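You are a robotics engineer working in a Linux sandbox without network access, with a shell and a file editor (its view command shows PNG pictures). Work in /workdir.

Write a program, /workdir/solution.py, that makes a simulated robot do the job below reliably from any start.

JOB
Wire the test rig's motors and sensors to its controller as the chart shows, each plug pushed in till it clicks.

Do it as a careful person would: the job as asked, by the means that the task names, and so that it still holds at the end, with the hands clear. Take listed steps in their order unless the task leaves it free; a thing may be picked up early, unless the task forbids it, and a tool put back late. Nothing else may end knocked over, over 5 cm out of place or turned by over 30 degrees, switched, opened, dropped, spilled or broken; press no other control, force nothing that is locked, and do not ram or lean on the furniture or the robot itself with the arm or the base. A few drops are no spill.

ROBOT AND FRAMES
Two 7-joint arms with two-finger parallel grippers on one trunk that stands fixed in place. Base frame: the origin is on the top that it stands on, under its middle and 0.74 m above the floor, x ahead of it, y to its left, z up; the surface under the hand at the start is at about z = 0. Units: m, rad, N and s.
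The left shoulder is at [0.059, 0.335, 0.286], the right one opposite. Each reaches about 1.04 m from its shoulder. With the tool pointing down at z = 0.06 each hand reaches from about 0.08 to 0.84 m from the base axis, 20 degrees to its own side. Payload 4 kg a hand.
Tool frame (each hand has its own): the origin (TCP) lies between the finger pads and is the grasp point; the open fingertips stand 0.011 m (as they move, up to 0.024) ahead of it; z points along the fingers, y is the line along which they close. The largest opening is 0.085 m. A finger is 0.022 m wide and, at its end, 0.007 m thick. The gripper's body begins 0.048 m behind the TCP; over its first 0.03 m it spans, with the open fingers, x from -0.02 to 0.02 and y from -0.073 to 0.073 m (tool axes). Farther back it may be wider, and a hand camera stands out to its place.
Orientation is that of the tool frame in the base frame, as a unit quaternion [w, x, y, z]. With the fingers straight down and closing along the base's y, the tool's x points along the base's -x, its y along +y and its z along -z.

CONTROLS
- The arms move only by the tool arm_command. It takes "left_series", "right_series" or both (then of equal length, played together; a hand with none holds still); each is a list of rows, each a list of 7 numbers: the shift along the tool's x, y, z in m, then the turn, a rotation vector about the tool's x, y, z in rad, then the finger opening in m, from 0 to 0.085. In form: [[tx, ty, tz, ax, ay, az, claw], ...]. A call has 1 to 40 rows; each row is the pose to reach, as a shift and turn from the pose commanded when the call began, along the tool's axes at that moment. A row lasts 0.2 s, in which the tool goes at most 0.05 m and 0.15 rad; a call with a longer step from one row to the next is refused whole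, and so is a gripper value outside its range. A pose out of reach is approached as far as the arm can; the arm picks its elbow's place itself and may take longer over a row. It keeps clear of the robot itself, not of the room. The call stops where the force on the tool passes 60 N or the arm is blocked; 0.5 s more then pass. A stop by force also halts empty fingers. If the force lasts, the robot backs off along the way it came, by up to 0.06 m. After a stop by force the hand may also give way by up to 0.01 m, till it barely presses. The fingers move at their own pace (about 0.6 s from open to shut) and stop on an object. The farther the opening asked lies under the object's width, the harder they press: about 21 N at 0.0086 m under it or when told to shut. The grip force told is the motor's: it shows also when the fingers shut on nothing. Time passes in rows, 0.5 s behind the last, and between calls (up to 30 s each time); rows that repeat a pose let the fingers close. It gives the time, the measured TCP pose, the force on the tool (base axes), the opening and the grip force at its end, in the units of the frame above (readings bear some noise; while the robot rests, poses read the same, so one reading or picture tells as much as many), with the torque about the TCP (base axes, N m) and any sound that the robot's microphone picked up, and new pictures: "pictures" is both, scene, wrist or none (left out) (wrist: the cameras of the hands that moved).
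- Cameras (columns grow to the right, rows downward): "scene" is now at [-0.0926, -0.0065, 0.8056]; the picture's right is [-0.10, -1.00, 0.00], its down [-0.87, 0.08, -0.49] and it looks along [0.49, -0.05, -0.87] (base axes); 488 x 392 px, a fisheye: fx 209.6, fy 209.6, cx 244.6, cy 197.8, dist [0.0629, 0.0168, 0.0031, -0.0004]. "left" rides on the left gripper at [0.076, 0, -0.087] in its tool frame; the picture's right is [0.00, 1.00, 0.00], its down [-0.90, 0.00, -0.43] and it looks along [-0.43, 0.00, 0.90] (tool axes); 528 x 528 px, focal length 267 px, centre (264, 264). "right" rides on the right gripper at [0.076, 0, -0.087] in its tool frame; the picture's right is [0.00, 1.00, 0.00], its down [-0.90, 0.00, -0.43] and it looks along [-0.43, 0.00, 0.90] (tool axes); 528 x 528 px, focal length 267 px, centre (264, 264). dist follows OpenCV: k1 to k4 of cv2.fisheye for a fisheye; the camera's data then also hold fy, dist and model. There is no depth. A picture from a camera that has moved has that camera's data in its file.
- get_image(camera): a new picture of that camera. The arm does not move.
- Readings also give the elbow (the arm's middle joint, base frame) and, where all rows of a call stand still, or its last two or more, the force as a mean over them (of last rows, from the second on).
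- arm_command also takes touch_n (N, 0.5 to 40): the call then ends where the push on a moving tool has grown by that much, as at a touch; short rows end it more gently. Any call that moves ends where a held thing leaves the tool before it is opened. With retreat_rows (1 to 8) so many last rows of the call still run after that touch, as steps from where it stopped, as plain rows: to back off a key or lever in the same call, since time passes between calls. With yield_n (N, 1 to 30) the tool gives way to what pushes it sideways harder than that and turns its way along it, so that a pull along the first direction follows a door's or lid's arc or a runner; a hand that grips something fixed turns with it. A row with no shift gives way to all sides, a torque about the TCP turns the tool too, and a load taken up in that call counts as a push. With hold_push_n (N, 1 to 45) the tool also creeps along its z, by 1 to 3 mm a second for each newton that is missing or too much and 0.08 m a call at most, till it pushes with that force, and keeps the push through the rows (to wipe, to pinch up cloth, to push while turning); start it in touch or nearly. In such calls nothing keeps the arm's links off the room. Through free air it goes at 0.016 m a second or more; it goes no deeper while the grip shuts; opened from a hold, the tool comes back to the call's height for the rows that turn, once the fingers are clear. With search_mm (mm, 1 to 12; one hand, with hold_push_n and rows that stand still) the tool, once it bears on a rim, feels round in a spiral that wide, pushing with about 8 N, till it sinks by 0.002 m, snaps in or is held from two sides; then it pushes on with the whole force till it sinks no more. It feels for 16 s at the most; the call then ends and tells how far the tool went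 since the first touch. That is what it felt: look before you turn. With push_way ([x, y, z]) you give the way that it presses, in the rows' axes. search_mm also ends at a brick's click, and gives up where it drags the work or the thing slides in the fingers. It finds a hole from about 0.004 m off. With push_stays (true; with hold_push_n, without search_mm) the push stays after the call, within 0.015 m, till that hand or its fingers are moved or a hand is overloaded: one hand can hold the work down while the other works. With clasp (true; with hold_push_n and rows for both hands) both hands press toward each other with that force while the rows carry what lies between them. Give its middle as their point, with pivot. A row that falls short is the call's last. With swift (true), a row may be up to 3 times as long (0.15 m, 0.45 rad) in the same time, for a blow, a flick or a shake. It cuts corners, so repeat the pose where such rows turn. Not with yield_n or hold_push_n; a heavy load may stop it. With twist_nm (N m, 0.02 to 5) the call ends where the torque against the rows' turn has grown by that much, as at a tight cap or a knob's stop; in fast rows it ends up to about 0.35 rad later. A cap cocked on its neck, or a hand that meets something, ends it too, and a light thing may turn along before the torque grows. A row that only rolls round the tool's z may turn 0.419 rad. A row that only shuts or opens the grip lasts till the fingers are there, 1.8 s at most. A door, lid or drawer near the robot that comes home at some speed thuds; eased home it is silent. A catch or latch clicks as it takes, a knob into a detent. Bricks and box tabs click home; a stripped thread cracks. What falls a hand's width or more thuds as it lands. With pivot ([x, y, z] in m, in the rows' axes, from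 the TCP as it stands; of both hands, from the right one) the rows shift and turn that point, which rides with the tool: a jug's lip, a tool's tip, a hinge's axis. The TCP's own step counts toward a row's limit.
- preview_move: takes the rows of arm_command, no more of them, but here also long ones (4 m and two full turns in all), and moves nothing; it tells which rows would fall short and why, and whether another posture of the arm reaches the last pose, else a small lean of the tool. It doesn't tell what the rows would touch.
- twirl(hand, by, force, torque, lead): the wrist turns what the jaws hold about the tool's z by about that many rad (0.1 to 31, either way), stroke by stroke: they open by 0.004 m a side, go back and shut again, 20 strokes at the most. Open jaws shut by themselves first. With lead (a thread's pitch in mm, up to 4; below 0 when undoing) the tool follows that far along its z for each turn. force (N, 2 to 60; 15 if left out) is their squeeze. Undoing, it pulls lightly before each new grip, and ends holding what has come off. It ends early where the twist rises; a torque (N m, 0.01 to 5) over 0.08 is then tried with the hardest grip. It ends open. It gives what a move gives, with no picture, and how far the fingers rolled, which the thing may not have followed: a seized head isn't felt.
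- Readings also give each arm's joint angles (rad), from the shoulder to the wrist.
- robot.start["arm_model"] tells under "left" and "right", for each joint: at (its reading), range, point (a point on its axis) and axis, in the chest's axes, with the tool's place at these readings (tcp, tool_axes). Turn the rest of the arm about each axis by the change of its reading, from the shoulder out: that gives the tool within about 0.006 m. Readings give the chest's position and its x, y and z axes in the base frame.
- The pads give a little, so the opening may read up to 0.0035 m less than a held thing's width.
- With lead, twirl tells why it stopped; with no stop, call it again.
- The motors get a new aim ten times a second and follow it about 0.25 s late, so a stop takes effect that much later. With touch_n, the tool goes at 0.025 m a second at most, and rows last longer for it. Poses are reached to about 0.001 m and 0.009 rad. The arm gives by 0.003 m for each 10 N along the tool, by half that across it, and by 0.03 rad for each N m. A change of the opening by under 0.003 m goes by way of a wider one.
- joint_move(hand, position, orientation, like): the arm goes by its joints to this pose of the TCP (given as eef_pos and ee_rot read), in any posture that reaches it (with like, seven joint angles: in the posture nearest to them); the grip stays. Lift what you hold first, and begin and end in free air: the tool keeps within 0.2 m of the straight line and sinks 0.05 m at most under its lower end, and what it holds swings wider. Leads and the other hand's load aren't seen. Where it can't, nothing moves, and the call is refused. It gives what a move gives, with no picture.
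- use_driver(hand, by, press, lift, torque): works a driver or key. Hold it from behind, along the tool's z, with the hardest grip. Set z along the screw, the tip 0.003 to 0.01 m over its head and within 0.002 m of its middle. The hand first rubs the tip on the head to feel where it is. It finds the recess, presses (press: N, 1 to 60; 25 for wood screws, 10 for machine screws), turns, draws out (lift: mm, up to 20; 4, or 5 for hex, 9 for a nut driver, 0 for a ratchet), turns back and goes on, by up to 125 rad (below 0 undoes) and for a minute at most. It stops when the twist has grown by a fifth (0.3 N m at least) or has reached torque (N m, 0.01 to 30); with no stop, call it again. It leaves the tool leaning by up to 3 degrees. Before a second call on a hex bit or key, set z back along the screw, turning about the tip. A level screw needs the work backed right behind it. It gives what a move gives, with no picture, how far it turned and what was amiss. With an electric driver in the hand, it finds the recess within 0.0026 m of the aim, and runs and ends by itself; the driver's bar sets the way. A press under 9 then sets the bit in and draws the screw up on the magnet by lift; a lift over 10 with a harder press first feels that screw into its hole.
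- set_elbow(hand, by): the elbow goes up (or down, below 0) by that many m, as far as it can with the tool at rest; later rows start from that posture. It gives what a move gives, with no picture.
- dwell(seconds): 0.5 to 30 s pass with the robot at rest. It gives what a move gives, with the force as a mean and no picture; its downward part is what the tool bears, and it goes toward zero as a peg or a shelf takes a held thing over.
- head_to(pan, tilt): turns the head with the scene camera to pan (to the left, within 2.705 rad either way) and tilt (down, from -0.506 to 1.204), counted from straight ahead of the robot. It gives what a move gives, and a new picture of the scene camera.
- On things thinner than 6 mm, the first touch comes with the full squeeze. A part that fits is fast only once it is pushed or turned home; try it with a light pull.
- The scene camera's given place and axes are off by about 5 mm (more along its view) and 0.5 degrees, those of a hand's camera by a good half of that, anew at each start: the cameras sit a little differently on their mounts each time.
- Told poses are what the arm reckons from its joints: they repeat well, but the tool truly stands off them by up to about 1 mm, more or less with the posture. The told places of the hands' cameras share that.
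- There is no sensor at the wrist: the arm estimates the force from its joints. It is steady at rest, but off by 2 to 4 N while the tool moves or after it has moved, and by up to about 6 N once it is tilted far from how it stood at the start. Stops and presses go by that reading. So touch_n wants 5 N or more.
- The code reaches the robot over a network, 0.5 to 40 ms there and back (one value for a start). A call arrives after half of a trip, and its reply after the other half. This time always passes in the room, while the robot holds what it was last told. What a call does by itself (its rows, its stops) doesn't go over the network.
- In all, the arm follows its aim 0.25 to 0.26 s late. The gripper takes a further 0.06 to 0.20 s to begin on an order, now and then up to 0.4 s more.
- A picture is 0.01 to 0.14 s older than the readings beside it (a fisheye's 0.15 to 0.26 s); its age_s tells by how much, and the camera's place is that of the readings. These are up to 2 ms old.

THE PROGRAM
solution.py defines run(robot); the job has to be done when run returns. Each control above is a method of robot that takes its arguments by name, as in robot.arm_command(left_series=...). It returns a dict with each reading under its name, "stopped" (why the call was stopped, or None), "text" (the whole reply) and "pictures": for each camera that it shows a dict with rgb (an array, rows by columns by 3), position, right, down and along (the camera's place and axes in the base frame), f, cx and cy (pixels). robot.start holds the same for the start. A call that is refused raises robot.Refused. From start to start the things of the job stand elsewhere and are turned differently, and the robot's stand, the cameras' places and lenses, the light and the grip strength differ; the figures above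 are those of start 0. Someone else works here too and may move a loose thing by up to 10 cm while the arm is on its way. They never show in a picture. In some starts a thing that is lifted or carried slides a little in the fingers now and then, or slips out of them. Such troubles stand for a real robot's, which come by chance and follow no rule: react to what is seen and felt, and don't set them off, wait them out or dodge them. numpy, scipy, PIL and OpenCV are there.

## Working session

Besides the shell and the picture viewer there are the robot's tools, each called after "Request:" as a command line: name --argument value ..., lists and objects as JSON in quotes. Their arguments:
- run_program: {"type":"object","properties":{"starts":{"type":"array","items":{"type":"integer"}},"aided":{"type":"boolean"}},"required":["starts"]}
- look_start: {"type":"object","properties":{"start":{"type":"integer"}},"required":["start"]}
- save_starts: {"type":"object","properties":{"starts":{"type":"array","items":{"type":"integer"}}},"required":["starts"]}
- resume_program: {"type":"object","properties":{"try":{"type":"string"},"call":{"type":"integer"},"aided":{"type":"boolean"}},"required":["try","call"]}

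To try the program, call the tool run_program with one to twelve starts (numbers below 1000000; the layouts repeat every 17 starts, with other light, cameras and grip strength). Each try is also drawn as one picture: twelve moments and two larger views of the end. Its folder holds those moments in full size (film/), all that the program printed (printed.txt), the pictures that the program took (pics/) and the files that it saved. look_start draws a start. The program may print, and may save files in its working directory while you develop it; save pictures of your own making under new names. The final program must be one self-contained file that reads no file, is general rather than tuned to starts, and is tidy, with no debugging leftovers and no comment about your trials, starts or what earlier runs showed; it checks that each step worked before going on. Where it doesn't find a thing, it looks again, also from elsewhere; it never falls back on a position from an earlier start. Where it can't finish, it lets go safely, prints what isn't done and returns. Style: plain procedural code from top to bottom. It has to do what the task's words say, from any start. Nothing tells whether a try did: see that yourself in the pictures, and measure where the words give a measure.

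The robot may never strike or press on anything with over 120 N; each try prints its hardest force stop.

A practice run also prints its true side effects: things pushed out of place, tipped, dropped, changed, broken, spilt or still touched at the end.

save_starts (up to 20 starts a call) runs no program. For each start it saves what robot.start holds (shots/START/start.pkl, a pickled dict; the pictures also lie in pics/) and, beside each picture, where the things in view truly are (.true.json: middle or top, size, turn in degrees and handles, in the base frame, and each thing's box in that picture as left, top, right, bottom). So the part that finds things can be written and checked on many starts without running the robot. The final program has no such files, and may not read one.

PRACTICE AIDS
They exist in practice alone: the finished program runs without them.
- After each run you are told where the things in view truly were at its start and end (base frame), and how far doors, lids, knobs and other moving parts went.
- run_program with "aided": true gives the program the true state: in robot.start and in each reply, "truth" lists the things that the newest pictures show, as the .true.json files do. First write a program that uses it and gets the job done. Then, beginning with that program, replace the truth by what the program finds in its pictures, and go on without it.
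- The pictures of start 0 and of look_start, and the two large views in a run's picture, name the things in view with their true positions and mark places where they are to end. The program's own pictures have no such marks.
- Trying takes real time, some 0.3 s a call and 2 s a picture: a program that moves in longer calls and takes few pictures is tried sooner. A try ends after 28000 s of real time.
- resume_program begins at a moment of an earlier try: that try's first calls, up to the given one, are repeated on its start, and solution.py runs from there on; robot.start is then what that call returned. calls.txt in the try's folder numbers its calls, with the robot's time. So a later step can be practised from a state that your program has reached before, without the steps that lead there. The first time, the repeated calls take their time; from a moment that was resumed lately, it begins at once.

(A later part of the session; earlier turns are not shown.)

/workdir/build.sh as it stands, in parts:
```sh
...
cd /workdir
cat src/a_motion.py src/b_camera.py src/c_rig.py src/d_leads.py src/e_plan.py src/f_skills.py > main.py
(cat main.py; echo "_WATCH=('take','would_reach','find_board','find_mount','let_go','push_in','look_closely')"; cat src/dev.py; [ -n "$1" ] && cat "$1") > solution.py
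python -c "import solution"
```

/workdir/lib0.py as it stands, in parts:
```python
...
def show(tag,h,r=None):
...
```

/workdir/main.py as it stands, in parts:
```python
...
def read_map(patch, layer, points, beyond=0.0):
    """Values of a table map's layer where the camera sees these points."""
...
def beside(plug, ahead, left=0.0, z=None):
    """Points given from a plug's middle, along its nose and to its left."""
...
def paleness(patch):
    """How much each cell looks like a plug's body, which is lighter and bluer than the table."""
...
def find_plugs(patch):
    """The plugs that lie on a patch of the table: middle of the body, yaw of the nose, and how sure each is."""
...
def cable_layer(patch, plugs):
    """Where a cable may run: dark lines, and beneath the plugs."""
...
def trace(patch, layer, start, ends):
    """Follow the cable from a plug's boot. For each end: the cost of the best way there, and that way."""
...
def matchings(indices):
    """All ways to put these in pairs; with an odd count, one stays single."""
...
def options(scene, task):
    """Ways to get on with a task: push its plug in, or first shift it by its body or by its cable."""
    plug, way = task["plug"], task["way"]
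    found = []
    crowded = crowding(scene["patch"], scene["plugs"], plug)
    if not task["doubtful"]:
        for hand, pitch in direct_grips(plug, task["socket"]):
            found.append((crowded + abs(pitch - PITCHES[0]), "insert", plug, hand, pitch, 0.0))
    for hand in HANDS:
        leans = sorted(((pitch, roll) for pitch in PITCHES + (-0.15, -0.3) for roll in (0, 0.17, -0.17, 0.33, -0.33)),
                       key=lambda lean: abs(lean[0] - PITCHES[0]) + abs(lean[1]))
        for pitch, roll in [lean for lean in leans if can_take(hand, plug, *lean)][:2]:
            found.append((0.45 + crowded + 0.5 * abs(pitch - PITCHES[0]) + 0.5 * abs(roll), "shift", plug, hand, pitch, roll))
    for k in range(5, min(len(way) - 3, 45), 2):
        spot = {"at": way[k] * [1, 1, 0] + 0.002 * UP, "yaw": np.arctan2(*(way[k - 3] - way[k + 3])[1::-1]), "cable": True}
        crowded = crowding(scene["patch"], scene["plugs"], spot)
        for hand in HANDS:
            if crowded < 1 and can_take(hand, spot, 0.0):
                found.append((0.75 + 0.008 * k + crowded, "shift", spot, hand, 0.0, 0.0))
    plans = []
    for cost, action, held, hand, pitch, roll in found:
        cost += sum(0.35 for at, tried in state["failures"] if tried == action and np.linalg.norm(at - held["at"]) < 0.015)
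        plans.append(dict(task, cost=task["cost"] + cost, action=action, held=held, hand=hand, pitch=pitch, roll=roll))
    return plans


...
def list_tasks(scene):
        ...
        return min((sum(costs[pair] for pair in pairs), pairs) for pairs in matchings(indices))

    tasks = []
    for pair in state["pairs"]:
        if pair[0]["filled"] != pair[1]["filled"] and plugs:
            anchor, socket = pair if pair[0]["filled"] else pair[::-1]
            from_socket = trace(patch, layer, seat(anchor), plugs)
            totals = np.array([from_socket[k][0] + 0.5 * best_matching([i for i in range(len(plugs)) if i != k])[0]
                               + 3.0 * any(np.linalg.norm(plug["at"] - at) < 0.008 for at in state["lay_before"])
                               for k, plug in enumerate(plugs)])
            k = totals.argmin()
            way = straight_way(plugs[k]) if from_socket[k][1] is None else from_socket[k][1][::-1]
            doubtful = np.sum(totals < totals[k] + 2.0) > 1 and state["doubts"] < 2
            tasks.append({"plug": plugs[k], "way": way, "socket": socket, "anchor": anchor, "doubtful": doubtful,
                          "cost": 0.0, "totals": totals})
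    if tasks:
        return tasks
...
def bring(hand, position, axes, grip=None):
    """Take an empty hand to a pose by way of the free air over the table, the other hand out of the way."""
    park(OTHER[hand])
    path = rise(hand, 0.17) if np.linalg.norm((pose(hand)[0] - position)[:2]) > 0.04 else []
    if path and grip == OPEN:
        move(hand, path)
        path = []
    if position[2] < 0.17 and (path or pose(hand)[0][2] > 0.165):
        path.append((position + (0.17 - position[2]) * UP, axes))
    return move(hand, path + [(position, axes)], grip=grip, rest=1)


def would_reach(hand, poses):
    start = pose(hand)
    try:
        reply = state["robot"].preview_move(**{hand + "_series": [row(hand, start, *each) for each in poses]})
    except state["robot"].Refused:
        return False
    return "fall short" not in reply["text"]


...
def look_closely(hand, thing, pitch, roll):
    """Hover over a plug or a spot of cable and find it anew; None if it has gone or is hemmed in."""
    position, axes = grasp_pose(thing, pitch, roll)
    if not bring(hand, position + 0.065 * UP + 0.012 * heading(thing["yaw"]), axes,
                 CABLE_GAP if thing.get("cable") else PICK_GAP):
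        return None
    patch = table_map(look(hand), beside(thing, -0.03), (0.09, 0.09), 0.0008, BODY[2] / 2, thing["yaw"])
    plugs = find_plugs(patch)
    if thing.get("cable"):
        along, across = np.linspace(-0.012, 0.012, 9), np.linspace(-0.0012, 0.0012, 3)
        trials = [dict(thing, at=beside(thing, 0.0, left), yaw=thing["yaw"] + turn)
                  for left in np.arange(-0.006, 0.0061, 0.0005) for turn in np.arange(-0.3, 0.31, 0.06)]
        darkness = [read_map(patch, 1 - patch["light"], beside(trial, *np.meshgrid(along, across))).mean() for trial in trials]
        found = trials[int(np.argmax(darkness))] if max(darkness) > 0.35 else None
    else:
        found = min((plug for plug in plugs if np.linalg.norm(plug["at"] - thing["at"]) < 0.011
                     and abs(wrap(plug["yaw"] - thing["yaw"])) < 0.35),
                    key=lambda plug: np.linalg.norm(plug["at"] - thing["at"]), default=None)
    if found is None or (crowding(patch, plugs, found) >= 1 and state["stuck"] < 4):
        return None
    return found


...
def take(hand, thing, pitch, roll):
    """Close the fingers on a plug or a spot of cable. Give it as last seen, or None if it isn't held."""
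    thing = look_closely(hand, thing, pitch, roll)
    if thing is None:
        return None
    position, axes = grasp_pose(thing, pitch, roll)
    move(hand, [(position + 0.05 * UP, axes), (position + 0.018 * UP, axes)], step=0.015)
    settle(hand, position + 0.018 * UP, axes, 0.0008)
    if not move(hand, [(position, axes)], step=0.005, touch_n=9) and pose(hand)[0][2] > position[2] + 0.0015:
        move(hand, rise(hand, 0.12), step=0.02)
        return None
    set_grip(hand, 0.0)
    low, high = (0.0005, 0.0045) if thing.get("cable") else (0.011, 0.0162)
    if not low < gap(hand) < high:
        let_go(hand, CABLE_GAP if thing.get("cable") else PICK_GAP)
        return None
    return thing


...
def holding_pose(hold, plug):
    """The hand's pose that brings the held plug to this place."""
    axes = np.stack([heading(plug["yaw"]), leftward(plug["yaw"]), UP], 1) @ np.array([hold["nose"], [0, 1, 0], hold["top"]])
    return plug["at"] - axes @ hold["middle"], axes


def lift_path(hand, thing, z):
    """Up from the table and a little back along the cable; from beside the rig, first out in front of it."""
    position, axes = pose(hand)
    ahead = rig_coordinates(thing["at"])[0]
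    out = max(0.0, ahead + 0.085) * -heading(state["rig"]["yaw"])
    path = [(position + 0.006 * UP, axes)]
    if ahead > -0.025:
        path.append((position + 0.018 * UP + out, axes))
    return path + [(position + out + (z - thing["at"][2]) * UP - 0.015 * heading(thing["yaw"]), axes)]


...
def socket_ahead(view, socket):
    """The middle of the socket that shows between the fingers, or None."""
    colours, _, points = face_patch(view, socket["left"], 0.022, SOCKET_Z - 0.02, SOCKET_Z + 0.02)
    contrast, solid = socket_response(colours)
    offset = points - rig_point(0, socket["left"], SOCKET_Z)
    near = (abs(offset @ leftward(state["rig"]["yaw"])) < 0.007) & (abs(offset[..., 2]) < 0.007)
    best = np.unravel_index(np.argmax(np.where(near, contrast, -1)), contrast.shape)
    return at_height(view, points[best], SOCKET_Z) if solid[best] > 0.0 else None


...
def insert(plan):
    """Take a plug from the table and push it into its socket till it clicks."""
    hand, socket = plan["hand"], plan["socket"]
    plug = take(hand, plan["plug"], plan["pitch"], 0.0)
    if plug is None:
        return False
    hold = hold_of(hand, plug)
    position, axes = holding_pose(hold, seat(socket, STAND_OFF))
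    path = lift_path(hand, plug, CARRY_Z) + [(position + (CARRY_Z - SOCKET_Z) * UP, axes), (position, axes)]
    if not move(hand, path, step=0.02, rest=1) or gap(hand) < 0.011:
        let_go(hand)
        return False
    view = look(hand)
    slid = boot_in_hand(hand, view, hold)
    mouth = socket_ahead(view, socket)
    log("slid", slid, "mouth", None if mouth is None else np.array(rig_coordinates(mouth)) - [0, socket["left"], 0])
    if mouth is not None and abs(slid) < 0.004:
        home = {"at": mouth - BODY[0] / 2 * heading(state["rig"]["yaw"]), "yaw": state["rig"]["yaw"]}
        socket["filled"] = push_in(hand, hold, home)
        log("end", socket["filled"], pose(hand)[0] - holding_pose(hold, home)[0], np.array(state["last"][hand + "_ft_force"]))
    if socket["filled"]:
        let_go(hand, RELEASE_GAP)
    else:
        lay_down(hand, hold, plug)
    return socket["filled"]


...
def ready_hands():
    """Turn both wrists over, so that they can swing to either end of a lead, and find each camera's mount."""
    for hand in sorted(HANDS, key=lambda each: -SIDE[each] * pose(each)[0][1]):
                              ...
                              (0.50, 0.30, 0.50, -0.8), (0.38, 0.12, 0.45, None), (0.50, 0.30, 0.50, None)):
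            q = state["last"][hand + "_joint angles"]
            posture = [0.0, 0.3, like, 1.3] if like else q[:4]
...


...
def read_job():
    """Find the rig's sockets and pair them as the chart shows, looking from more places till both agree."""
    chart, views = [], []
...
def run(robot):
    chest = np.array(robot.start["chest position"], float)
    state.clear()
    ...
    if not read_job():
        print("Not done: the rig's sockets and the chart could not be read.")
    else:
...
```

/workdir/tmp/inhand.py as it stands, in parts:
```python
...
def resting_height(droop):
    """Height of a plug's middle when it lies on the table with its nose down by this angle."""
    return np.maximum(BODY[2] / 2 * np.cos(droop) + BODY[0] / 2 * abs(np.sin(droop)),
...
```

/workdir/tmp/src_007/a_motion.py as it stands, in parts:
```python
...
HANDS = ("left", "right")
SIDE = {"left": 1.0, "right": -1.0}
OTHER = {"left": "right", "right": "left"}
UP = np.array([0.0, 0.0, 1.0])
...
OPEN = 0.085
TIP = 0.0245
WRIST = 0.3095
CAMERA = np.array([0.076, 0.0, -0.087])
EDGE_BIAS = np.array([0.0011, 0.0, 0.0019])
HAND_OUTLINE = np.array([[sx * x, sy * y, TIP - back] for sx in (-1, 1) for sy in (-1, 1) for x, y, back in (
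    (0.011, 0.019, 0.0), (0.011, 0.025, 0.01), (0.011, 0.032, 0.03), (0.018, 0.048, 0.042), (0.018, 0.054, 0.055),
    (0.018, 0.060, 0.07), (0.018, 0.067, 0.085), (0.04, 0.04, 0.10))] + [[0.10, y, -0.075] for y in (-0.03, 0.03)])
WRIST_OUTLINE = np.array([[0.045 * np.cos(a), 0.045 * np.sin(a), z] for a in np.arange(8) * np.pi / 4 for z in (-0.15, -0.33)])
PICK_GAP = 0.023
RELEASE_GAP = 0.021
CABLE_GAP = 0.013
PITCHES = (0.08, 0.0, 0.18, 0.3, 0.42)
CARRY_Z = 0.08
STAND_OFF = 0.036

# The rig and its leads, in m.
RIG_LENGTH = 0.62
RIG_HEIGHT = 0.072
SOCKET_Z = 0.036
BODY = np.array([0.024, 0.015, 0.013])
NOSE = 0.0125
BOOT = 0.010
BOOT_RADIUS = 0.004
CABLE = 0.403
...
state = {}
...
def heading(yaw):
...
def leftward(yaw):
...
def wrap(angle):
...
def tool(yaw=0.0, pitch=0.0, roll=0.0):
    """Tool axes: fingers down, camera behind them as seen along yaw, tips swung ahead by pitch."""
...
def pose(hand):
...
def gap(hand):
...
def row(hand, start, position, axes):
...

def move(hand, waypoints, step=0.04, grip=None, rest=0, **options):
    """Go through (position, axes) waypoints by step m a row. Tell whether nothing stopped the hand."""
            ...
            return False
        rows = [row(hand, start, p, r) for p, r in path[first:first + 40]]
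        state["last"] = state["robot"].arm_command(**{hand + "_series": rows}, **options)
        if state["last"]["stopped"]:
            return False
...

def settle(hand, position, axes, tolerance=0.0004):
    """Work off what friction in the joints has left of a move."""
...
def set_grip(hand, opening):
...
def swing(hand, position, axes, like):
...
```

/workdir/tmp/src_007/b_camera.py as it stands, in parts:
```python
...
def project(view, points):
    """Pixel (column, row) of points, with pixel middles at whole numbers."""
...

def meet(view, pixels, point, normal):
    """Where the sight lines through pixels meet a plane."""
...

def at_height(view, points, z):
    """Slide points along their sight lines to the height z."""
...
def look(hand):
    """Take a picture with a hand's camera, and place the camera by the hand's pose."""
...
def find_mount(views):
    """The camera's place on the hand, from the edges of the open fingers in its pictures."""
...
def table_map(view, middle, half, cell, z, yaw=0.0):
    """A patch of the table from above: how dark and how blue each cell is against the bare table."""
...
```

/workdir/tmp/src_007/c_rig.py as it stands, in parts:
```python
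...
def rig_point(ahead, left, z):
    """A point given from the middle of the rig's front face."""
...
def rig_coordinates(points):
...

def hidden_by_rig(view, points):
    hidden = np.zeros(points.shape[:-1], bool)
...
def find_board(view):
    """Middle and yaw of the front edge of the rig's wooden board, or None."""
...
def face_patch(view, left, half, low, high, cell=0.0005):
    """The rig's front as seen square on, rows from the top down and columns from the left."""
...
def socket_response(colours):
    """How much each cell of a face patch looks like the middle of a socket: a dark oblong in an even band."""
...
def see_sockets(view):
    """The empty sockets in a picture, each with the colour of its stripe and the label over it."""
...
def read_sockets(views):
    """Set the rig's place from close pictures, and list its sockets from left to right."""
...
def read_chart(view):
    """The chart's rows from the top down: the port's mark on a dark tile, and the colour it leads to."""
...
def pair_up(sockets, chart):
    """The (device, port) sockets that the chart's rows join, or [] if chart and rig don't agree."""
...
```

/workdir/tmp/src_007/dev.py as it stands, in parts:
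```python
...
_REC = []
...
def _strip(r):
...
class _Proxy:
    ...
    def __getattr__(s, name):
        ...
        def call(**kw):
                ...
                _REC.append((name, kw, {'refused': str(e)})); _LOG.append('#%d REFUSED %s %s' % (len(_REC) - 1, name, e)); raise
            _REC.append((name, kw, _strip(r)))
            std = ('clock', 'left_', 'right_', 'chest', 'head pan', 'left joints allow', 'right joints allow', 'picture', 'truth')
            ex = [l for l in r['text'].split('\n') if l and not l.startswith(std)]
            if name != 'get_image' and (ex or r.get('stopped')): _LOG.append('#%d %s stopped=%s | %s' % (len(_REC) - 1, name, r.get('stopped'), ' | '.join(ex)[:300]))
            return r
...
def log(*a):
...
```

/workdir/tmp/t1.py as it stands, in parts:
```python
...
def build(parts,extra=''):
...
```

```bash
cd /workdir && python - <<'E'
import re
def sub(path, old, new):
    s=open(path).read()
    assert s.count(old)==1, (path, old[:60], s.count(old))
    open(path,'w').write(s.replace(old,new))

# ---- a_motion
p='src/a_motion.py'
sub(p,"for sx in (-1, 1) for sy in (-1, 1) for x, y, back in (","for sx in (-1, 1) for sy in (-1, 0, 1) for x, y, back in (")
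sub(p,"""PITCHES = (0.08, 0.0, 0.18, 0.3, 0.42)
CARRY_Z = 0.08
STAND_OFF = 0.036
""","""PITCHES = (0.08, 0.0, 0.18, 0.3, 0.42)
ROLLS = (0.0, 0.1, -0.1, 0.22, -0.22, 0.33, -0.33, 0.42, -0.42)
CARRY_Z = 0.07
STAND_OFF = 0.036
""")
sub(p,"""SOCKET_Z = 0.036
""","""BOARD_HEIGHT = 0.025
SOCKET_Z = 0.036
""")
sub(p,"""NOSE = 0.0125
""","""NOSE = 0.0125
NOSE_HEIGHT = 0.0072
""")
sub(p,'''def move(hand, waypoints,''','''def heard(sound):
    return sound in str(state["last"].get("heard"))


def command(hand, rows, **options):
    """Play rows on one arm, listening for a plug that pops out of its socket."""
    state["last"] = state["robot"].arm_command(**{hand + "_series": rows}, **options)
    state["popped"] = state["popped"] or heard("pop")


def move(hand, waypoints,''')
sub(p,'''        rows = [row(hand, start, p, r) for p, r in path[first:first + 40]]
        state["last"] = state["robot"].arm_command(**{hand + "_series": rows}, **options)
''','''        command(hand, [row(hand, start, p, r) for p, r in path[first:first + 40]], **options)
''')
sub(p,"tolerance=0.0004):","tolerance=0.0006):")

# ---- b_camera
p='src/b_camera.py'
s=open(p).read(); a=s.index('def meet('); b=s.index('def at_height'); open(p,'w').write(s[:a]+s[b:])

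# ---- c_rig
p='src/c_rig.py'
sub(p,'''def hidden_by_rig(''','''def track_rig(socket, mouth):
    """Correct the rig's place by where one of its sockets was seen."""
    ahead, left, _ = rig_coordinates(mouth)
    lever = socket["left"] / (RIG_LENGTH / 2)
    shift = ahead / (1 + lever ** 2)
    state["rig"] = {"middle": rig_point(shift, left - socket["left"], 0),
                    "yaw": state["rig"]["yaw"] - shift * lever / (RIG_LENGTH / 2)}


def hidden_by_rig(''')
E
cat > src/e_plan.py <<'E'


# ---------------------------------------------------------------- what the hands can do

def seat(socket, short=0.0):
    """A plug's place in a socket, or so many m short of it."""
    return {"at": rig_point(-BODY[0] / 2 - short, socket["left"], SOCKET_Z), "yaw": state["rig"]["yaw"]}


def grasp_pose(thing, pitch, roll=0.0):
    """The hand's pose for taking a plug, or a spot of cable, from the table."""
    axes = tool(thing["yaw"], pitch, roll)
    if thing.get("cable"):
        tips = beside(thing, 0.0, 0.0, 0.0006 + 0.011 * abs(np.sin(pitch)))
    else:
        low = max(0.0038, 0.0004 + 0.015 * abs(np.sin(roll)) + 0.011 * abs(np.sin(pitch)), 0.003 + 0.011 * abs(np.sin(pitch)))
        tips = beside(thing, -0.004, 0.0, low)
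    return tips - TIP * axes[:, 2], axes


def carrying_pose(plug, pitch):
    """The hand's pose when the plug that it took from the table is at this place."""
    position, axes = grasp_pose(plug, pitch)
    return position + (plug["at"][2] - BODY[2] / 2) * UP, axes


def within_reach(hand, position, axes):
    """Whether an arm reaches a pose, with room between the hand and the robot's own mast and arms."""
    wrist = position - WRIST * axes[:, 2]
    yaw = wrap(np.arctan2(axes[1, 1], axes[0, 1]) - np.pi / 2 + SIDE[hand] * 1.3)
    if not 0.255 < np.linalg.norm(wrist - state["shoulder"][hand]) < 0.718 or abs(yaw) > 2.2:
        return False
    points = position + np.vstack([HAND_OUTLINE, WRIST_OUTLINE]) @ axes.T
    posts = [(np.zeros(3), 0.06), (state["shoulder"][hand], 0.065), (state["shoulder"][OTHER[hand]], 0.075)]
    return all(np.linalg.norm((points - post)[:, :2], axis=1).min() > radius for post, radius in posts)


def clear_of_rig(position, axes):
    """Whether the hand has room beside the rig and the plugs in it, and stays over the work area."""
    points = np.stack(rig_coordinates(position + HAND_OUTLINE @ axes.T), 1)
    boxes = [(0, 0.3, 0.0, RIG_LENGTH / 2, BOARD_HEIGHT)]
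    for socket in state["sockets"]:
        boxes += [(0, 0.3, socket["left"], 0.028, RIG_HEIGHT), (0.015, 0.3, socket["left"], 0.028, RIG_HEIGHT + 0.016)]
        if socket["filled"]:
            boxes.append((-0.036, 0, socket["left"], 0.009, SOCKET_Z + 0.008))
    front, back, middle, half, top = np.array(boxes).T[..., None]
    ahead, left, z = points.T
    outside = np.maximum([np.maximum(front - ahead, ahead - back), abs(left - middle) - half, z - top], 0)
    return abs(left).max() < 0.49 and np.linalg.norm(outside, axis=0).min() > 0.004


def can_take(hand, thing, pitch, roll=0.0):
    position, axes = grasp_pose(thing, pitch, roll)
    return (within_reach(hand, position, axes) and within_reach(hand, position + 0.08 * UP, axes)
            and clear_of_rig(position, axes))


def can_insert(hand, socket, pitch):
    return pitch >= 0 and all(within_reach(hand, *carrying_pose(seat(socket, short), pitch))
                              for short in (-0.004, STAND_OFF))


def lean_cost(pitch, roll):
    return 0.6 * abs(pitch - PITCHES[0]) + 0.4 * abs(roll) + 2 * abs(pitch * roll) + 0.3 * (abs(roll) > 0.35)


def crowding(patch, plugs, thing):
    """What lies in the fingers' way round a plug or a spot of cable: 0 for nothing, 1 or more if it is blocked."""
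    middle, inner, outer = (0.0, 0.005, 0.017) if thing.get("cable") else (-0.004, 0.0105, 0.021)
    ahead, left = np.meshgrid(middle + np.linspace(-0.013, 0.013, 14), np.linspace(inner, outer, 8))
    under_fingers = beside(thing, np.vstack([ahead, ahead]), np.vstack([left, -left]), 0.003)
    cables = (read_map(patch, "dark", under_fingers) * read_map(patch, "open", under_fingers) > 0.6).mean()
    blocked = 0.0
    for other in plugs:
        offset = beside(other, *np.meshgrid(np.linspace(-0.02, 0.024, 12), [-0.007, 0, 0.007])) - thing["at"]
        near = (abs(offset @ heading(thing["yaw"]) - middle) < 0.013) & (abs(offset @ leftward(thing["yaw"])) < outer + 0.004)
        if near.any() and np.linalg.norm(other["at"] - thing["at"]) > 0.004:
            blocked = 1.0
    if thing.get("cable"):
        return blocked + 25 * cables
    top = beside(thing, *np.meshgrid(np.linspace(-0.009, 0.010, 14), np.linspace(-0.005, 0.005, 8)), BODY[2])
    return blocked + min(2 * cables, 0.4) + min(12 * (read_map(patch, "dark", top) > 0.4).mean(), 1.0)


def crossings(patch, way):
    """How many other strands cross a cable."""
    fine = np.concatenate([np.linspace(a, b, 3, endpoint=False) for a, b in zip(way, way[1:])])
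    across = np.cross(np.gradient(fine, axis=0), UP)
    across *= 0.008 / np.linalg.norm(across, axis=1, keepdims=True)
    return min(np.sum(np.diff(1 * (read_map(patch, "dark", fine + side * across) > 0.5)) > 0) for side in (-1, 1))


def free_room(patch, plug, way):
    """For each cell of the table, the distance to the nearest thing other than this lead."""
    taken = ((patch["dark"] > 0.5) | (cv2.blur(paleness(patch), (3, 3)) > 0.45) | ~patch["open"]).astype(np.uint8)
    own = [(beside(plug, ahead), 0.011) for ahead in (-0.02, -0.012, 0.0, 0.012, 0.02)]
    for point, radius in own + [(point, 0.0045) for point in way[:50]]:
        offset = at_height(patch["view"], point, patch["points"][0, 0, 2]) - patch["points"][0, 0]
        cell = [int(round(offset @ axis / patch["cell"])) for axis in (leftward(patch["yaw"]), heading(patch["yaw"]))]
        cv2.circle(taken, cell, int(round(radius / patch["cell"])), 0, -1)
    return cv2.distanceTransform(1 - taken, cv2.DIST_L2, 5) * patch["cell"]


def moved_along(held, plug, spot):
    """Where the held part of a lead gets to when its plug goes to a spot."""
    behind = np.linalg.norm((held["at"] - plug["at"])[:2])
    return dict(held, at=beside(spot, -behind, 0.0, held["at"][2]), yaw=spot["yaw"])


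def clear_spot(scene, plan):
    """A free place to lay a plug, from which a hand can take it to its socket."""
    patch, plug, held, way = scene["patch"], plan["plug"], plan["held"], plan["way"]
    room, strands = free_room(patch, plug, way), crossings(patch, way)
    behind = np.linalg.norm((held["at"] - plug["at"])[:2])
    pivot = way[min(len(way) - 1, 30 + int(behind / 0.007))]
    root = seat(plan["anchor"], 0.07)["at"] if plan["anchor"] else None
    spots = []
    for offset in (np.indices((25, 25)).reshape(2, -1).T - 12) * 0.015:
        at = plug["at"] + [*offset, 0.0]
        spot = {"at": at, "yaw": np.arctan2(*(plug["at"] - at if behind > 0.09 else at - pivot)[1::-1])}
        end = moved_along(held, plug, spot)["at"]
        if np.linalg.norm(offset) < 0.035 or abs(wrap(spot["yaw"] - held["yaw"])) > 1.3:
            continue
        if root is not None and np.linalg.norm(end - root) > max(0.29 - behind, np.linalg.norm(held["at"] - root)):
            continue
        free = read_map(patch, room, beside(spot, np.linspace(-0.025, 0.02, 5))).min()
        tail = read_map(patch, room, beside(spot, np.linspace(-0.065, -0.03, 6))).min()
        outward = max(0.0, rig_coordinates(held["at"])[0] - rig_coordinates(end)[0])
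        pushed = max(0.0, np.linalg.norm(plug["at"] - pivot) - np.linalg.norm(at - pivot)) * (behind <= 0.09)
        spots.append((2 * np.linalg.norm(offset) + 3 * pushed + 40 * max(0, 0.028 - free) + 20 * max(0, 0.012 - tail)
                      + 15 * max(0, rig_coordinates(at)[0] + 0.09) + 3 * outward * min(strands, 3), spot))
    grips = [(hand, pitch) for pitch in PITCHES for hand in HANDS if can_insert(hand, plan["socket"], pitch)]
    for cost, spot in sorted(spots, key=lambda entry: entry[0]):
        margins = [dict(spot, at=spot["at"] + 0.015 * heading(turn)) for turn in np.arange(4) * np.pi / 2]
        if (can_take(plan["hand"], moved_along(held, plug, spot), plan["pitch"], plan["roll"])
                and all(any(can_take(hand, near, pitch) for hand, pitch in grips) for near in margins)):
            return cost, spot
    return np.inf, None


def options(scene, task):
    """Ways to get on with a task: push its plug in, or first shift it by its body or by its cable."""
    plug, way = task["plug"], task["way"]
    found = []
    crowded = crowding(scene["patch"], scene["plugs"], plug)
    leans = sorted(((pitch, roll) for pitch in PITCHES + (-0.15, -0.3) for roll in ROLLS), key=lambda lean: lean_cost(*lean))
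    for hand in HANDS:
        usable = [lean for lean in leans if can_take(hand, plug, *lean)]
        direct = [lean for lean in usable if task["certain"] and can_insert(hand, task["socket"], lean[0])]
        found += [(crowded + lean_cost(*lean), "insert", plug, hand, *lean) for lean in direct[:3]]
        found += [(0.35 + crowded + lean_cost(*lean), "shift", plug, hand, *lean) for lean in usable[:2]]
    for k in range(5, min(len(way) - 3, 45), 2):
        spot = {"at": way[k] * [1, 1, 0] + 0.002 * UP, "yaw": np.arctan2(*(way[k - 3] - way[k + 3])[1::-1]), "cable": True}
        crowded = crowding(scene["patch"], scene["plugs"], spot)
        found += [(0.65 + 0.008 * k + crowded, "shift", spot, hand, 0.0, 0.0)
                  for hand in HANDS if crowded < 1 and can_take(hand, spot, 0.0)]
    plans = []
    for cost, action, held, hand, pitch, roll in found:
        cost += sum(0.45 for at, tried in state["failures"] if tried == action and np.linalg.norm(at - held["at"]) < 0.015)
        plans.append(dict(task, cost=task["cost"] + cost, action=action, held=held, hand=hand, pitch=pitch, roll=roll))
    return plans


# ---------------------------------------------------------------- which plug goes where

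def straight_way(plug):
    return beside(plug, -BODY[0] / 2 - BOOT - 0.005 * np.arange(1, 10))


def best_matching(costs, indices):
    """The cheapest way to join these plugs in pairs: its cost and its pairs."""
    return min((sum(costs[pair] for pair in pairs), pairs) for pairs in matchings(indices))


def finishing_task(scene, layer, costs, anchor, socket):
    """Find the free end of the lead that sits in one socket of a pair."""
    plugs = scene["plugs"]
    traced = trace(scene["patch"], layer, seat(anchor), plugs)
    totals = np.array([traced[k][0] + 0.5 * best_matching(costs, [i for i in range(len(plugs)) if i != k])[0]
                       + 3.0 * any(np.linalg.norm(plug["at"] - at) < 0.008 for at in state["lay_before"])
                       for k, plug in enumerate(plugs)])
    k = totals.argmin()
    way = straight_way(plugs[k]) if traced[k][1] is None else traced[k][1][::-1]
    certain = np.sum(totals < totals[k] + 2.0) == 1 and (traced[k][1] is not None or len(plugs) == 1)
    log("totals", totals, [cost for cost, _ in traced])
    return {"plug": plugs[k], "way": way, "socket": socket, "anchor": anchor, "certain": certain or state["doubts"] > 2,
            "cost": 0.0}


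def starting_tasks(scene, ways, costs):
    """The first end of any loose lead. Leads near the rig come first, as finished loops would bury them."""
    plugs, tasks = scene["plugs"], []
    partners = dict(best_matching(costs, list(range(len(plugs))))[1])
    partners.update({b: a for a, b in partners.items()})
    for side in (1, -1):
        on_side = [pair for pair in state["pairs"] if side * (pair[0]["left"] - pair[1]["left"]) > 0]
        waiting = [pair for pair in on_side if not pair[0]["filled"] and not pair[1]["filled"]]
        if not waiting:
            continue
        pair = max(waiting, key=lambda sockets: side * sockets[1]["left"])
        for k, plug in enumerate(plugs):
            way = ways[k][partners[k]][1] if k in partners else None
            far_end = beside(plug, -CABLE) if way is None else way[-1]
            way = straight_way(plug) if way is None else way
            toward = np.sign(rig_coordinates(plug["at"])[1] - rig_coordinates(far_end)[1])
            socket = max(pair, key=lambda each: toward * each["left"])
            pushed = max(0.0, 0.33 - np.linalg.norm(far_end - seat(socket, 0.05)["at"]))
            depths = -rig_coordinates(np.array([plug["at"], far_end, *way]))[0]
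            cost = (3 * pushed + 20 * np.clip(depths.min(), 0.03, 0.08) + 12 * depths.mean()
                    + 1.5 * (depths[1] < 0.015) - 0.3 * len(on_side))
            tasks.append({"plug": plug, "way": way, "socket": socket, "anchor": None, "certain": True, "cost": cost})
    return tasks


def list_tasks(scene):
    """What could be done next: the free end of a half-wired lead, else the first end of a loose one."""
    patch, plugs = scene["patch"], scene["plugs"]
    if not plugs:
        return []
    layer = cable_layer(patch, plugs)
    ways = [trace(patch, layer, plug, plugs) for plug in plugs]
    costs = np.array([[cost for cost, _ in each] for each in ways])
    costs = (costs + costs.T) / 2
    begun = [pair if pair[0]["filled"] else pair[::-1] for pair in state["pairs"] if pair[0]["filled"] != pair[1]["filled"]]
    return [finishing_task(scene, layer, costs, *pair) for pair in begun] or starting_tasks(scene, ways, costs)
E
cat > src/f_skills.py <<'E'


# ---------------------------------------------------------------- handling

def park_pose(hand):
    return np.array([0.55, 0.24 * SIDE[hand], 0.58]), tool(0.0, 0.7)


def rise(hand, z):
    position, axes = pose(hand)
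    return [(position + (z - position[2]) * UP, axes)] if position[2] < z else []


def park(hand):
    if np.linalg.norm(pose(hand)[0] - park_pose(hand)[0]) > 0.02:
        move(hand, rise(hand, 0.17) + [(np.array([0.36, 0.05 * SIDE[hand], 0.36]), tool(0.0, 0.2)), park_pose(hand)])


def bring(hand, position, axes, grip=None):
    """Take an empty hand to a pose by way of the free air over the table, the other hand out of the way."""
    park(OTHER[hand])
    path = rise(hand, 0.17) if np.linalg.norm((pose(hand)[0] - position)[:2]) > 0.04 else []
    if path and grip == OPEN:
        move(hand, path)
        path = []
    if position[2] < 0.17 and (path or pose(hand)[0][2] > 0.165):
        path.append((position + (0.17 - position[2]) * UP, axes))
    return move(hand, path + [(position, axes)], grip=grip, rest=1)


def would_reach(hand, poses):
    start = pose(hand)
    try:
        reply = state["robot"].preview_move(**{hand + "_series": [row(hand, start, *each) for each in poses]})
    except state["robot"].Refused:
        return False
    return "fall short" not in reply["text"]


def hover_pose(thing, pitch, roll):
    position, axes = grasp_pose(thing, pitch, roll)
    return position + 0.065 * UP + 0.012 * heading(thing["yaw"]), axes


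def choose_plan(scene, tasks):
    """The cheapest plan that the arm can carry out, or None."""
    plans = [plan for task in tasks for plan in options(scene, task)]
    for _ in range(40):
        plan = min(plans, key=lambda each: each["cost"], default=None)
        if plan is None or plan["cost"] == np.inf:
            break
        hand, held, pitch, roll = plan["hand"], plan["held"], plan["pitch"], plan["roll"]
        if plan["action"] == "insert":
            ends = [carrying_pose(seat(plan["socket"], short), pitch) for short in (STAND_OFF, -0.004)]
        elif "spot" in plan:
            ends = [grasp_pose(moved_along(held, plan["plug"], plan["spot"]), pitch, roll)]
        else:
            cost, plan["spot"] = clear_spot(scene, plan)
            plan["cost"] += 0.4 * cost
            continue
        position, axes = hover_pose(held, pitch, roll)
        park(OTHER[hand])
        if would_reach(hand, [(position + 0.08 * UP, axes), (position, axes), grasp_pose(held, pitch, roll),
                              (position, axes), (ends[0][0] + 0.04 * UP, ends[0][1])] + ends):
            return plan
        log("no reach", plan["action"], hand, held, pitch, roll, state["robot"].last_text)
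        plan["cost"] = np.inf
    return None


def look_closely(hand, thing, pitch, roll):
    """Hover over a plug or a spot of cable and find it anew; None if it has gone or is hemmed in."""
    if not bring(hand, *hover_pose(thing, pitch, roll), CABLE_GAP if thing.get("cable") else PICK_GAP):
        return None
    patch = table_map(look(hand), beside(thing, -0.03), (0.09, 0.09), 0.0008, BODY[2] / 2, thing["yaw"])
    plugs = find_plugs(patch)
    if thing.get("cable"):
        along, across = np.linspace(-0.012, 0.012, 9), np.linspace(-0.0012, 0.0012, 3)
        trials = [dict(thing, at=beside(thing, 0.0, left), yaw=thing["yaw"] + turn)
                  for left in np.arange(-0.006, 0.0061, 0.0005) for turn in np.arange(-0.3, 0.31, 0.06)]
        darkness = [read_map(patch, 1 - patch["light"], beside(trial, *np.meshgrid(along, across))).mean() for trial in trials]
        found = trials[int(np.argmax(darkness))] if max(darkness) > 0.35 else None
    else:
        found = min((plug for plug in plugs if np.linalg.norm(plug["at"] - thing["at"]) < 0.014
                     and abs(wrap(plug["yaw"] - thing["yaw"])) < 0.35),
                    key=lambda plug: np.linalg.norm(plug["at"] - thing["at"]), default=None)
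    log("close look", found, None if found is None else crowding(patch, plugs, found))
    if found is None or (crowding(patch, plugs, found) >= 1 and state["stuck"] < 4):
        return None
    return found


def let_go(hand, opening=PICK_GAP):
    set_grip(hand, opening)
    position, axes = pose(hand)
    move(hand, [(position + 0.02 * UP, axes)], step=0.01)
    move(hand, rise(hand, 0.12), step=0.03)


def close_on(hand, position, axes):
    """Come down on a grasp pose and shut the fingers. Tell whether the hand got there."""
    move(hand, [(position + 0.05 * UP, axes), (position + 0.018 * UP, axes)], step=0.015)
    settle(hand, position + 0.018 * UP, axes, 0.0008)
    if not move(hand, [(position, axes)], step=0.005, touch_n=9) and pose(hand)[0][2] > position[2] + 0.002:
        move(hand, rise(hand, 0.12), step=0.02)
        return False
    set_grip(hand, 0.0)
    return True


def take(hand, thing, pitch, roll):
    """Close the fingers on a plug or a spot of cable. Give it as last seen, or None if it isn't held."""
    thing = look_closely(hand, thing, pitch, roll)
    if thing is None or not close_on(hand, *grasp_pose(thing, pitch, roll)):
        return None
    low, high = (0.0005, 0.0045) if thing.get("cable") else (0.011, 0.0162 + 0.006 * abs(roll))
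    log("gap", gap(hand), "tips", (pose(hand)[0] + TIP * pose(hand)[1][:, 2])[2])
    if not low < gap(hand) < high:
        let_go(hand, CABLE_GAP if thing.get("cable") else PICK_GAP)
        return None
    return thing


def resting_height(droop):
    """Height of a plug's middle when it lies on the table with its nose down by this angle."""
    return np.maximum(BODY[2] / 2 * np.cos(droop) + BODY[0] / 2 * abs(np.sin(droop)),
                      NOSE_HEIGHT / 2 * np.cos(droop) + (BODY[0] / 2 + NOSE) * np.sin(droop))


def fit_hold(view, hold, on_table):
    """Correct how a plug sits in the hand, along it and in its droop, by its edges as seen between the fingers."""
    along, droop = (each.reshape(-1, 1) for each in np.meshgrid(np.arange(-45, 46) * 0.0002, np.arange(-14, 28) * 0.02))
    nose = np.cos(droop) * hold["nose"] - np.sin(droop) * hold["top"]
    top = np.cos(droop) * hold["top"] + np.sin(droop) * hold["nose"]
    raised = (resting_height(droop) - BODY[2] / 2) * on_table
    middle = hold["middle"] + along * hold["nose"] + raised * (hold["top"] - 1.3 * hold["nose"])
    image = np.log(view["rgb"] + 10)
    score = -(1.5 if on_table else 3.0) * abs(droop[:, 0]) - 40 * abs(along[:, 0])
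    front, high = BODY[0] / 2 - 0.0003, BODY[2] / 2 - 0.0003
    for ahead, up, inner, outer in ((BODY[0] / 2 + NOSE, NOSE_HEIGHT / 2, 0.0005, 0.004), (front, high, 0.0005, 0.005),
                                    (-front, high, 0.0005, 0.005), (-front, -high, 0.005, 0.006),
                                    (-BODY[0] / 2, BOOT_RADIUS, 0.0, 0.001)):
        across = np.outer([-1, 1], np.linspace(inner, outer, 5)).reshape(-1, 1) * [0, 1, 0]
        points = view["tcp"] + ((middle + ahead * nose + up * top)[:, None] + across) @ view["tool"].T
        columns, rows = np.moveaxis(project(view, points).astype(np.float32), -1, 0)
        step = (cv2.remap(image, columns, rows + 1.2, cv2.INTER_LINEAR)
                - cv2.remap(image, columns, rows - 1.2, cv2.INTER_LINEAR)).mean(1)
        if up == BOOT_RADIUS:
            weight, edge = 2.0, np.clip(step.mean(1), 0, None)
        else:
            weight, edge = 1.0, np.linalg.norm(step, axis=1) / np.sqrt(3) + 2 * np.ptp(step, axis=1)
        score = score + weight * edge / (edge + 0.25)
    best = score.argmax()
    log("hold fit", along[best, 0] * 1000, droop[best, 0], score[best])
    return {"middle": middle[best], "nose": nose[best], "top": top[best]}


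def hold_of(hand, plug, on_table=True):
    """How a plug that has just been gripped sits in the hand, in the tool's axes."""
    position, axes = pose(hand)
    nose, top = axes.T @ heading(plug["yaw"]) * [1, 0, 1], axes.T @ UP * [1, 0, 1]
    nose, top = nose / np.linalg.norm(nose), top / np.linalg.norm(top)
    middle = axes.T @ (plug["at"] - position) * [1, 0, 1]
    height = plug["at"][2] + 0.85 * BODY[1] / 2 * abs(axes[2, 1])
    middle = middle + top * (height - (position + axes @ middle)[2]) / (axes @ top)[2]
    return fit_hold(look(hand), {"middle": middle, "nose": nose, "top": top}, on_table)


def holding_pose(hold, plug):
    """The hand's pose that brings the held plug to this place."""
    axes = np.stack([heading(plug["yaw"]), leftward(plug["yaw"]), UP], 1) @ np.array([hold["nose"], [0, 1, 0], hold["top"]])
    return plug["at"] - axes @ hold["middle"], axes


def lift_path(hand, thing, z):
    """Up from the table and a little back along the cable; from beside the rig, first out in front of it."""
    position, axes = pose(hand)
    ahead = rig_coordinates(thing["at"])[0]
    out = max(0.0, ahead + 0.075) * -heading(state["rig"]["yaw"])
    path = [(position + 0.012 * UP, axes)]
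    if ahead > -0.025:
        path.append((position + 0.018 * UP + out, axes))
    return path + [(position + out + (z - thing["at"][2]) * UP - 0.015 * heading(thing["yaw"]), axes)]


def carry(hand, path):
    """Carry a lead along a path. If it snags, give it slack again. Tell whether it arrived, still held."""
    start, width = pose(hand)[0], gap(hand)
    if move(hand, path, step=0.012, touch_n=10) and gap(hand) > 0.6 * width:
        return True
    position, axes = pose(hand)
    back = (start - position) * [1, 1, 0]
    log("carry stopped", position, gap(hand), np.array(state["last"][hand + "_ft_force"]))
    move(hand, [(position + back * min(1.0, 0.03 / (np.linalg.norm(back) + 1e-6)), axes)], step=0.01)
    return False


def put_down(hand, position, axes, opening=PICK_GAP):
    """Lower what the hand holds to a pose on the table, and let go."""
    move(hand, [(position + 0.02 * UP, axes), (position + 0.0015 * UP, axes)], step=0.005, touch_n=9)
    let_go(hand, opening)


def put_back(hand, taken):
    """Return a held plug to the pose where it was taken."""
    position, axes = pose(hand)
    away = max(0.0, rig_coordinates(position)[0] + 0.065) * -heading(state["rig"]["yaw"])
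    out = np.clip(rig_coordinates(taken[0])[0] + 0.075, 0.0, 0.12) * -heading(state["rig"]["yaw"])
    lift = max(0.0, CARRY_Z + 0.02 - position[2]) * UP
    above = (taken[0] + out + (CARRY_Z - 0.01) * UP, taken[1])
    if gap(hand) > 0.011:
        move(hand, [(position + away, axes)], step=0.01)
        carry(hand, [(position + away + lift, axes), above])
        position, axes = pose(hand)
        put_down(hand, position * [1, 1, 0] + taken[0][2] * UP, axes)
    else:
        let_go(hand)


def turn_over(hand, spot):
    """Roll a held plug that lay on its side, so that it comes to lie flat."""
    for roll in (0.95, -0.95):
        axes = tool(spot["yaw"], 0.0, roll)
        position = beside(spot, 0.0, 0.0, 0.026) - TIP * axes[:, 2]
        path = [(position + 0.03 * UP, axes), (position, axes)]
        if within_reach(hand, position, axes) and clear_of_rig(position, axes) and would_reach(hand, path):
            move(hand, path, step=0.012, touch_n=12)
            let_go(hand)
            return True
    return False


def shift(plan, held):
    """Lay the plug, held by its body or its cable, on a clear spot."""
    hand, cable = plan["hand"], held.get("cable")
    position, axes = grasp_pose(moved_along(held, plan["plug"], plan["spot"]), plan["pitch"], plan["roll"])
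    z, table_z = 0.02 if cable else 0.035, pose(hand)[0][2]
    arrived = carry(hand, lift_path(hand, held, z) + [(position + z * UP, axes)])
    if not arrived:
        position, axes = pose(hand)[0] * [1, 1, 0] + table_z * UP, pose(hand)[1]
    if not (arrived and not cable and gap(hand) < 0.014 and turn_over(hand, plan["spot"])):
        put_down(hand, position, axes, CABLE_GAP if cable else PICK_GAP)
    return arrived


def socket_ahead(view, socket):
    """The middle of the socket that shows between the fingers, or None."""
    colours, _, points = face_patch(view, socket["left"], 0.024, SOCKET_Z - 0.022, SOCKET_Z + 0.022)
    contrast, solid = socket_response(colours)
    offset = points - rig_point(0, socket["left"], SOCKET_Z)
    near = (abs(offset @ leftward(state["rig"]["yaw"])) < 0.009) & (abs(offset[..., 2]) < 0.009)
    best = np.unravel_index(np.argmax(np.where(near, contrast + solid, -9)), contrast.shape)
    return at_height(view, points[best], SOCKET_Z) if solid[best] > 0.0 else None


def short_of(hand, hold, socket):
    """How far the held plug still has to go to its seat."""
    return (holding_pose(hold, seat(socket))[0] - pose(hand)[0]) @ heading(state["rig"]["yaw"])


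def press(hand, hold, socket, beyond):
    """A short press past the seat and back to it, too brief to shove the rig. Tell whether the latch clicked."""
    position, axes = pose(hand)
    way, short = heading(state["rig"]["yaw"]), short_of(hand, hold, socket)
    steps = (short + beyond, short + beyond, short - 0.002)
    command(hand, [row(hand, (position, axes), position + step * way, axes) for step in steps])
    log("press", beyond, short * 1000, short_of(hand, hold, socket) * 1000, heard("snap"))
    return heard("snap")


def push_in(hand, hold, socket):
    """Enter the held plug gently, feeling for the socket if it meets the rim, and press it home."""
    before = holding_pose(hold, seat(socket, NOSE + 0.005))
    move(hand, [before], step=0.005)
    settle(hand, *before)
    entered = move(hand, [holding_pose(hold, seat(socket, 0.0065))], step=0.002, touch_n=8)
    log("entry", entered, short_of(hand, hold, socket) * 1000, np.array(state["last"][hand + "_ft_force"]))
    for beyond in (0.006, 0.009, 0.012):
        if not heard("snap") and (not entered or short_of(hand, hold, socket) > NOSE - 0.002):
            command(hand, [row(hand, pose(hand), *pose(hand))] * 3, hold_push_n=8, search_mm=4,
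                    push_way=[float(v) for v in hold["nose"]])
            log("search", short_of(hand, hold, socket) * 1000)
        if heard("snap"):
            return True
        if short_of(hand, hold, socket) > NOSE - 0.002:
            return False
        if press(hand, hold, socket, beyond):
            return True
        entered = False
    return False


def insert(plan, plug):
    """Carry the held plug to its socket and push it in till it clicks."""
    hand, socket, taken = plan["hand"], plan["socket"], pose(plan["hand"])
    hold = hold_of(hand, plug)
    position, axes = holding_pose(hold, seat(socket, STAND_OFF))
    if not (within_reach(hand, position, axes) and within_reach(hand, *holding_pose(hold, seat(socket)))
            and clear_of_rig(*holding_pose(hold, seat(socket)))):
        log("no reach with this hold")
        let_go(hand)
        return False
    if carry(hand, lift_path(hand, plug, CARRY_Z) + [(position + (CARRY_Z - SOCKET_Z) * UP, axes), (position, axes)]):
        log("gap", gap(hand))
        for back in (0.0, 0.012):
            move(hand, [(position - back * heading(state["rig"]["yaw"]) + 0.5 * back * UP, axes)], step=0.01)
            view = look(hand)
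            mouth = socket_ahead(view, socket)
            log("mouth", None if mouth is None else (np.array(rig_coordinates(mouth))[:2] - [0, socket["left"]]) * 1000)
            if mouth is not None:
                track_rig(socket, mouth)
                break
        now = fit_hold(view, hold, False)
        if np.linalg.norm(now["middle"] - hold["middle"]) + 0.02 * np.linalg.norm(now["nose"] - hold["nose"]) > 0.002:
            hold = now
        socket["filled"] = push_in(hand, hold, socket)
    log("END", socket["filled"])
    if socket["filled"]:
        let_go(hand, RELEASE_GAP)
    else:
        put_back(hand, taken)
    return socket["filled"]


def carry_out(plan):
    """Take the plan's plug and insert or shift it. Tell whether that worked."""
    held = take(plan["hand"], plan["held"], plan["pitch"], plan["roll"])
    if held is None:
        return False
    if plan["action"] == "shift":
        return shift(plan, held)
    if gap(plan["hand"]) < 0.014:
        let_go(plan["hand"])
        return False
    return insert(plan, held)


def press_again(socket):
    """Grip a plug that stands in its socket and press it once more. Tell whether it clicked."""
    for hand, pitch in ((hand, pitch) for pitch in PITCHES for hand in HANDS if can_insert(hand, socket, pitch)):
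        position, axes = carrying_pose(seat(socket, 0.003), pitch)
        if bring(hand, position + 0.06 * UP, axes, PICK_GAP) and close_on(hand, position, axes):
            clicked = gap(hand) > 0.014 and press(hand, hold_of(hand, seat(socket, 0.003), False), socket, 0.007)
            let_go(hand, RELEASE_GAP)
            return clicked
    return False


# ---------------------------------------------------------------- the job

def ready_hands():
    """Turn both wrists over, so that they can swing to either end of a lead, and find each camera's mount."""
    for hand in sorted(HANDS, key=lambda each: -SIDE[each] * pose(each)[0][1]):
        move(hand, [(np.array([0.42, 0.24 * SIDE[hand], 0.42]), tool())], grip=OPEN)
    for hand in HANDS:
        views = [look(hand)]
        for x, y, z, like in ((0.45, 0.22, 0.42, -0.8), (0.45, 0.22, 0.42, None), (0.38, 0.12, 0.45, -0.8),
                              (0.50, 0.30, 0.50, -0.8), (0.38, 0.12, 0.45, None), (0.50, 0.30, 0.50, None)):
            q = state["last"][hand + "_joint angles"]
            posture = [0.0, 0.3, like, 1.3] if like else q[:4]
            try:
                swing(hand, [x, y * SIDE[hand], z], tool(), [*posture, -2.9, -1.6, -0.5])
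                break
            except state["robot"].Refused:
                continue
        move(hand, [park_pose(hand)], rest=1)
        state["mount"][hand] = find_mount(views + [look(hand)])


def view_from(position, axes):
    """A picture from a pose, by the hand that reaches it, the one that is at work if it can."""
    for hand in sorted(HANDS, key=lambda each: round(pose(each)[0][2], 1) + 0.01 * SIDE[each] * position[1]):
        if within_reach(hand, position, axes):
            bring(hand, position, axes, OPEN)
            return [look(hand)]
    return []


def find_rig():
    for x, y, z in ((0.21, 0.02, 0.42), (0.21, 0.15, 0.46), (0.21, -0.15, 0.46), (0.30, 0.0, 0.50)):
        for view in view_from(np.array([x, y, z]), tool()):
            state["rig"] = find_board(view)
            if state["rig"]:
                return True
    return False


def views_of_sockets(lefts):
    return [view for left in lefts for view in view_from(rig_point(-0.05, left, 0.13), tool(state["rig"]["yaw"], 0.35))]


def read_job():
    """Find the rig's sockets and pair them as the chart shows, looking from more places till both agree."""
    chart, views = [], []
    for lefts, ahead, pitch in (((0.18, 0.0, -0.18), 0.12, 0.5), ((0.24, 0.08, -0.08, -0.24), 0.10, 0.65),
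                                ((0.13, -0.13), 0.16, 0.4)):
        if not find_rig():
            continue
        for view in view_from(rig_point(ahead, 0, 0.36), tool(state["rig"]["yaw"], pitch)):
            chart = max(read_chart(view), chart, key=len)
        views += views_of_sockets(lefts)
        state["sockets"] = [dict(socket, filled=False) for socket in read_sockets(views)]
        state["pairs"] = pair_up(state["sockets"], chart)
        if state["pairs"]:
            return True
    return False


def inspect_sockets():
    """Look at the sockets from close by: note the empty ones, and correct the rig's place by them."""
    popped, state["popped"] = state["popped"], False
    for view in views_of_sockets((0.18, 0.0, -0.18)):
        for seen in see_sockets(view):
            ahead, left, _ = rig_coordinates(seen["at"])
            socket = min(state["sockets"], key=lambda each: abs(each["left"] - left))
            if np.hypot(ahead, left - socket["left"]) < 0.012:
                log("empty", socket["left"], socket["filled"], ahead, left - socket["left"])
                popped = popped and not socket["filled"]
                socket["filled"] = False
                track_rig(socket, seen["at"])
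    for socket in state["sockets"]:
        if popped and socket["filled"]:
            popped = not press_again(socket)


def rig_has_moved(view):
    """Whether the rig stands elsewhere than it was last seen. If so, take its new place."""
    board = find_board(view)
    if board is None:
        return False
    ends = board["middle"] + np.outer([-0.5, 0.5], RIG_LENGTH * leftward(board["yaw"]))
    ahead, left, _ = rig_coordinates(ends)
    log("board", ahead * 1000, left.mean() * 1000)
    if abs(ahead).max() < 0.01 and abs(left.mean()) < 0.01:
        return False
    state["rig"] = board
    return True


def survey_table():
    """Look down on the table, from more places till all loose plugs show."""
    scenes = []
    for ahead, left, z in ((-0.135, 0, 0.35), (-0.12, 0, 0.47), (-0.135, 0.15, 0.37), (-0.135, -0.15, 0.37)):
        position = rig_point(ahead, left, z)
        position[0] = max(position[0], 0.19)
        for view in view_from(position, tool()):
            if not scenes and rig_has_moved(view):
                inspect_sockets()
            patch = table_map(view, rig_point(-0.14, 0, 0), (0.23, 0.52), 0.0015, BODY[2] / 2)
            seated = [seat(socket)["at"] for socket in state["sockets"] if socket["filled"]]
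            plugs = [plug for plug in find_plugs(patch)
                     if all(np.linalg.norm(at_height(view, plug["at"], SOCKET_Z) - at) > 0.014 for at in seated)]
            loose = len(state["sockets"]) - len(seated)
            log("survey", len(plugs), "of", loose)
            scenes.append({"patch": patch, "plugs": plugs[:loose]})
            if len(plugs) >= loose:
                return scenes[-1]
    return max(scenes, key=lambda scene: len(scene["plugs"]))


def all_filled():
    return all(socket["filled"] for socket in state["sockets"])


def wire():
    """Insert or shift one plug after another, till all sockets are seen to be filled or nothing helps."""
    for _ in range(60):
        if state["popped"] or all_filled():
            inspect_sockets()
        if all_filled() or state["stuck"] > 11:
            return
        scene = survey_table()
        plan = choose_plan(scene, list_tasks(scene))
        if plan is None:
            log("NO PLAN")
            state["stuck"] += 3
            continue
        log("PLAN", plan["action"], plan["hand"], plan["held"], "p", plan["pitch"], "r", plan["roll"], "socket", plan["socket"]["left"], "cost", plan["cost"], plan["certain"], plan.get("spot"))
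        if plan["anchor"] is None:
            state["lay_before"], state["doubts"] = [plug["at"] for plug in scene["plugs"]], 0
        state["doubts"] += not plan["certain"]
        worked = carry_out(plan)
        state["stuck"] = 0 if worked and plan["action"] == "insert" else state["stuck"] + 1
        if not worked:
            state["failures"].append((plan["held"]["at"], plan["action"]))


def run(robot):
    chest = np.array(robot.start["chest position"], float)
    state.clear()
    state.update(robot=robot, last=robot.start, grip={hand: OPEN for hand in HANDS}, mount={hand: CAMERA for hand in HANDS},
                 shoulder={hand: chest + [0.06, 0.333 * SIDE[hand], 0.0] for hand in HANDS},
                 sockets=[], pairs=[], failures=[], lay_before=[], doubts=0, stuck=0, popped=False)
    ready_hands()
    if not read_job():
        print("Not done: the rig's sockets and the chart could not be read.")
    else:
        wire()
    for hand in HANDS:
        park(hand)
    print([int(socket["filled"]) for socket in state["sockets"]])
E
python - <<'E'
s=open('/workdir/src/dev.py').read()
s=s.replace("            _REC.append((name, kw, _strip(r)))\n","            _REC.append((name, kw, _strip(r))); s.last_text = r['text'][-250:].replace('\\n', ' ')\n")
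s=s.replace("if name != 'get_image' and (ex","if name not in ('get_image', 'preview_move') and (ex")
open('/workdir/src/dev.py','w').write(s)
s=open('/workdir/build.sh').read()
s=s.replace("_WATCH=('take','would_reach','find_board','find_mount','let_go','push_in','look_closely')","_WATCH=('find_mount','turn_over','press_again')")
open('/workdir/build.sh','w').write(s)
E
./build.sh && python -m pyflakes main.py 2>/dev/null | head
```

```text
(no output)
```

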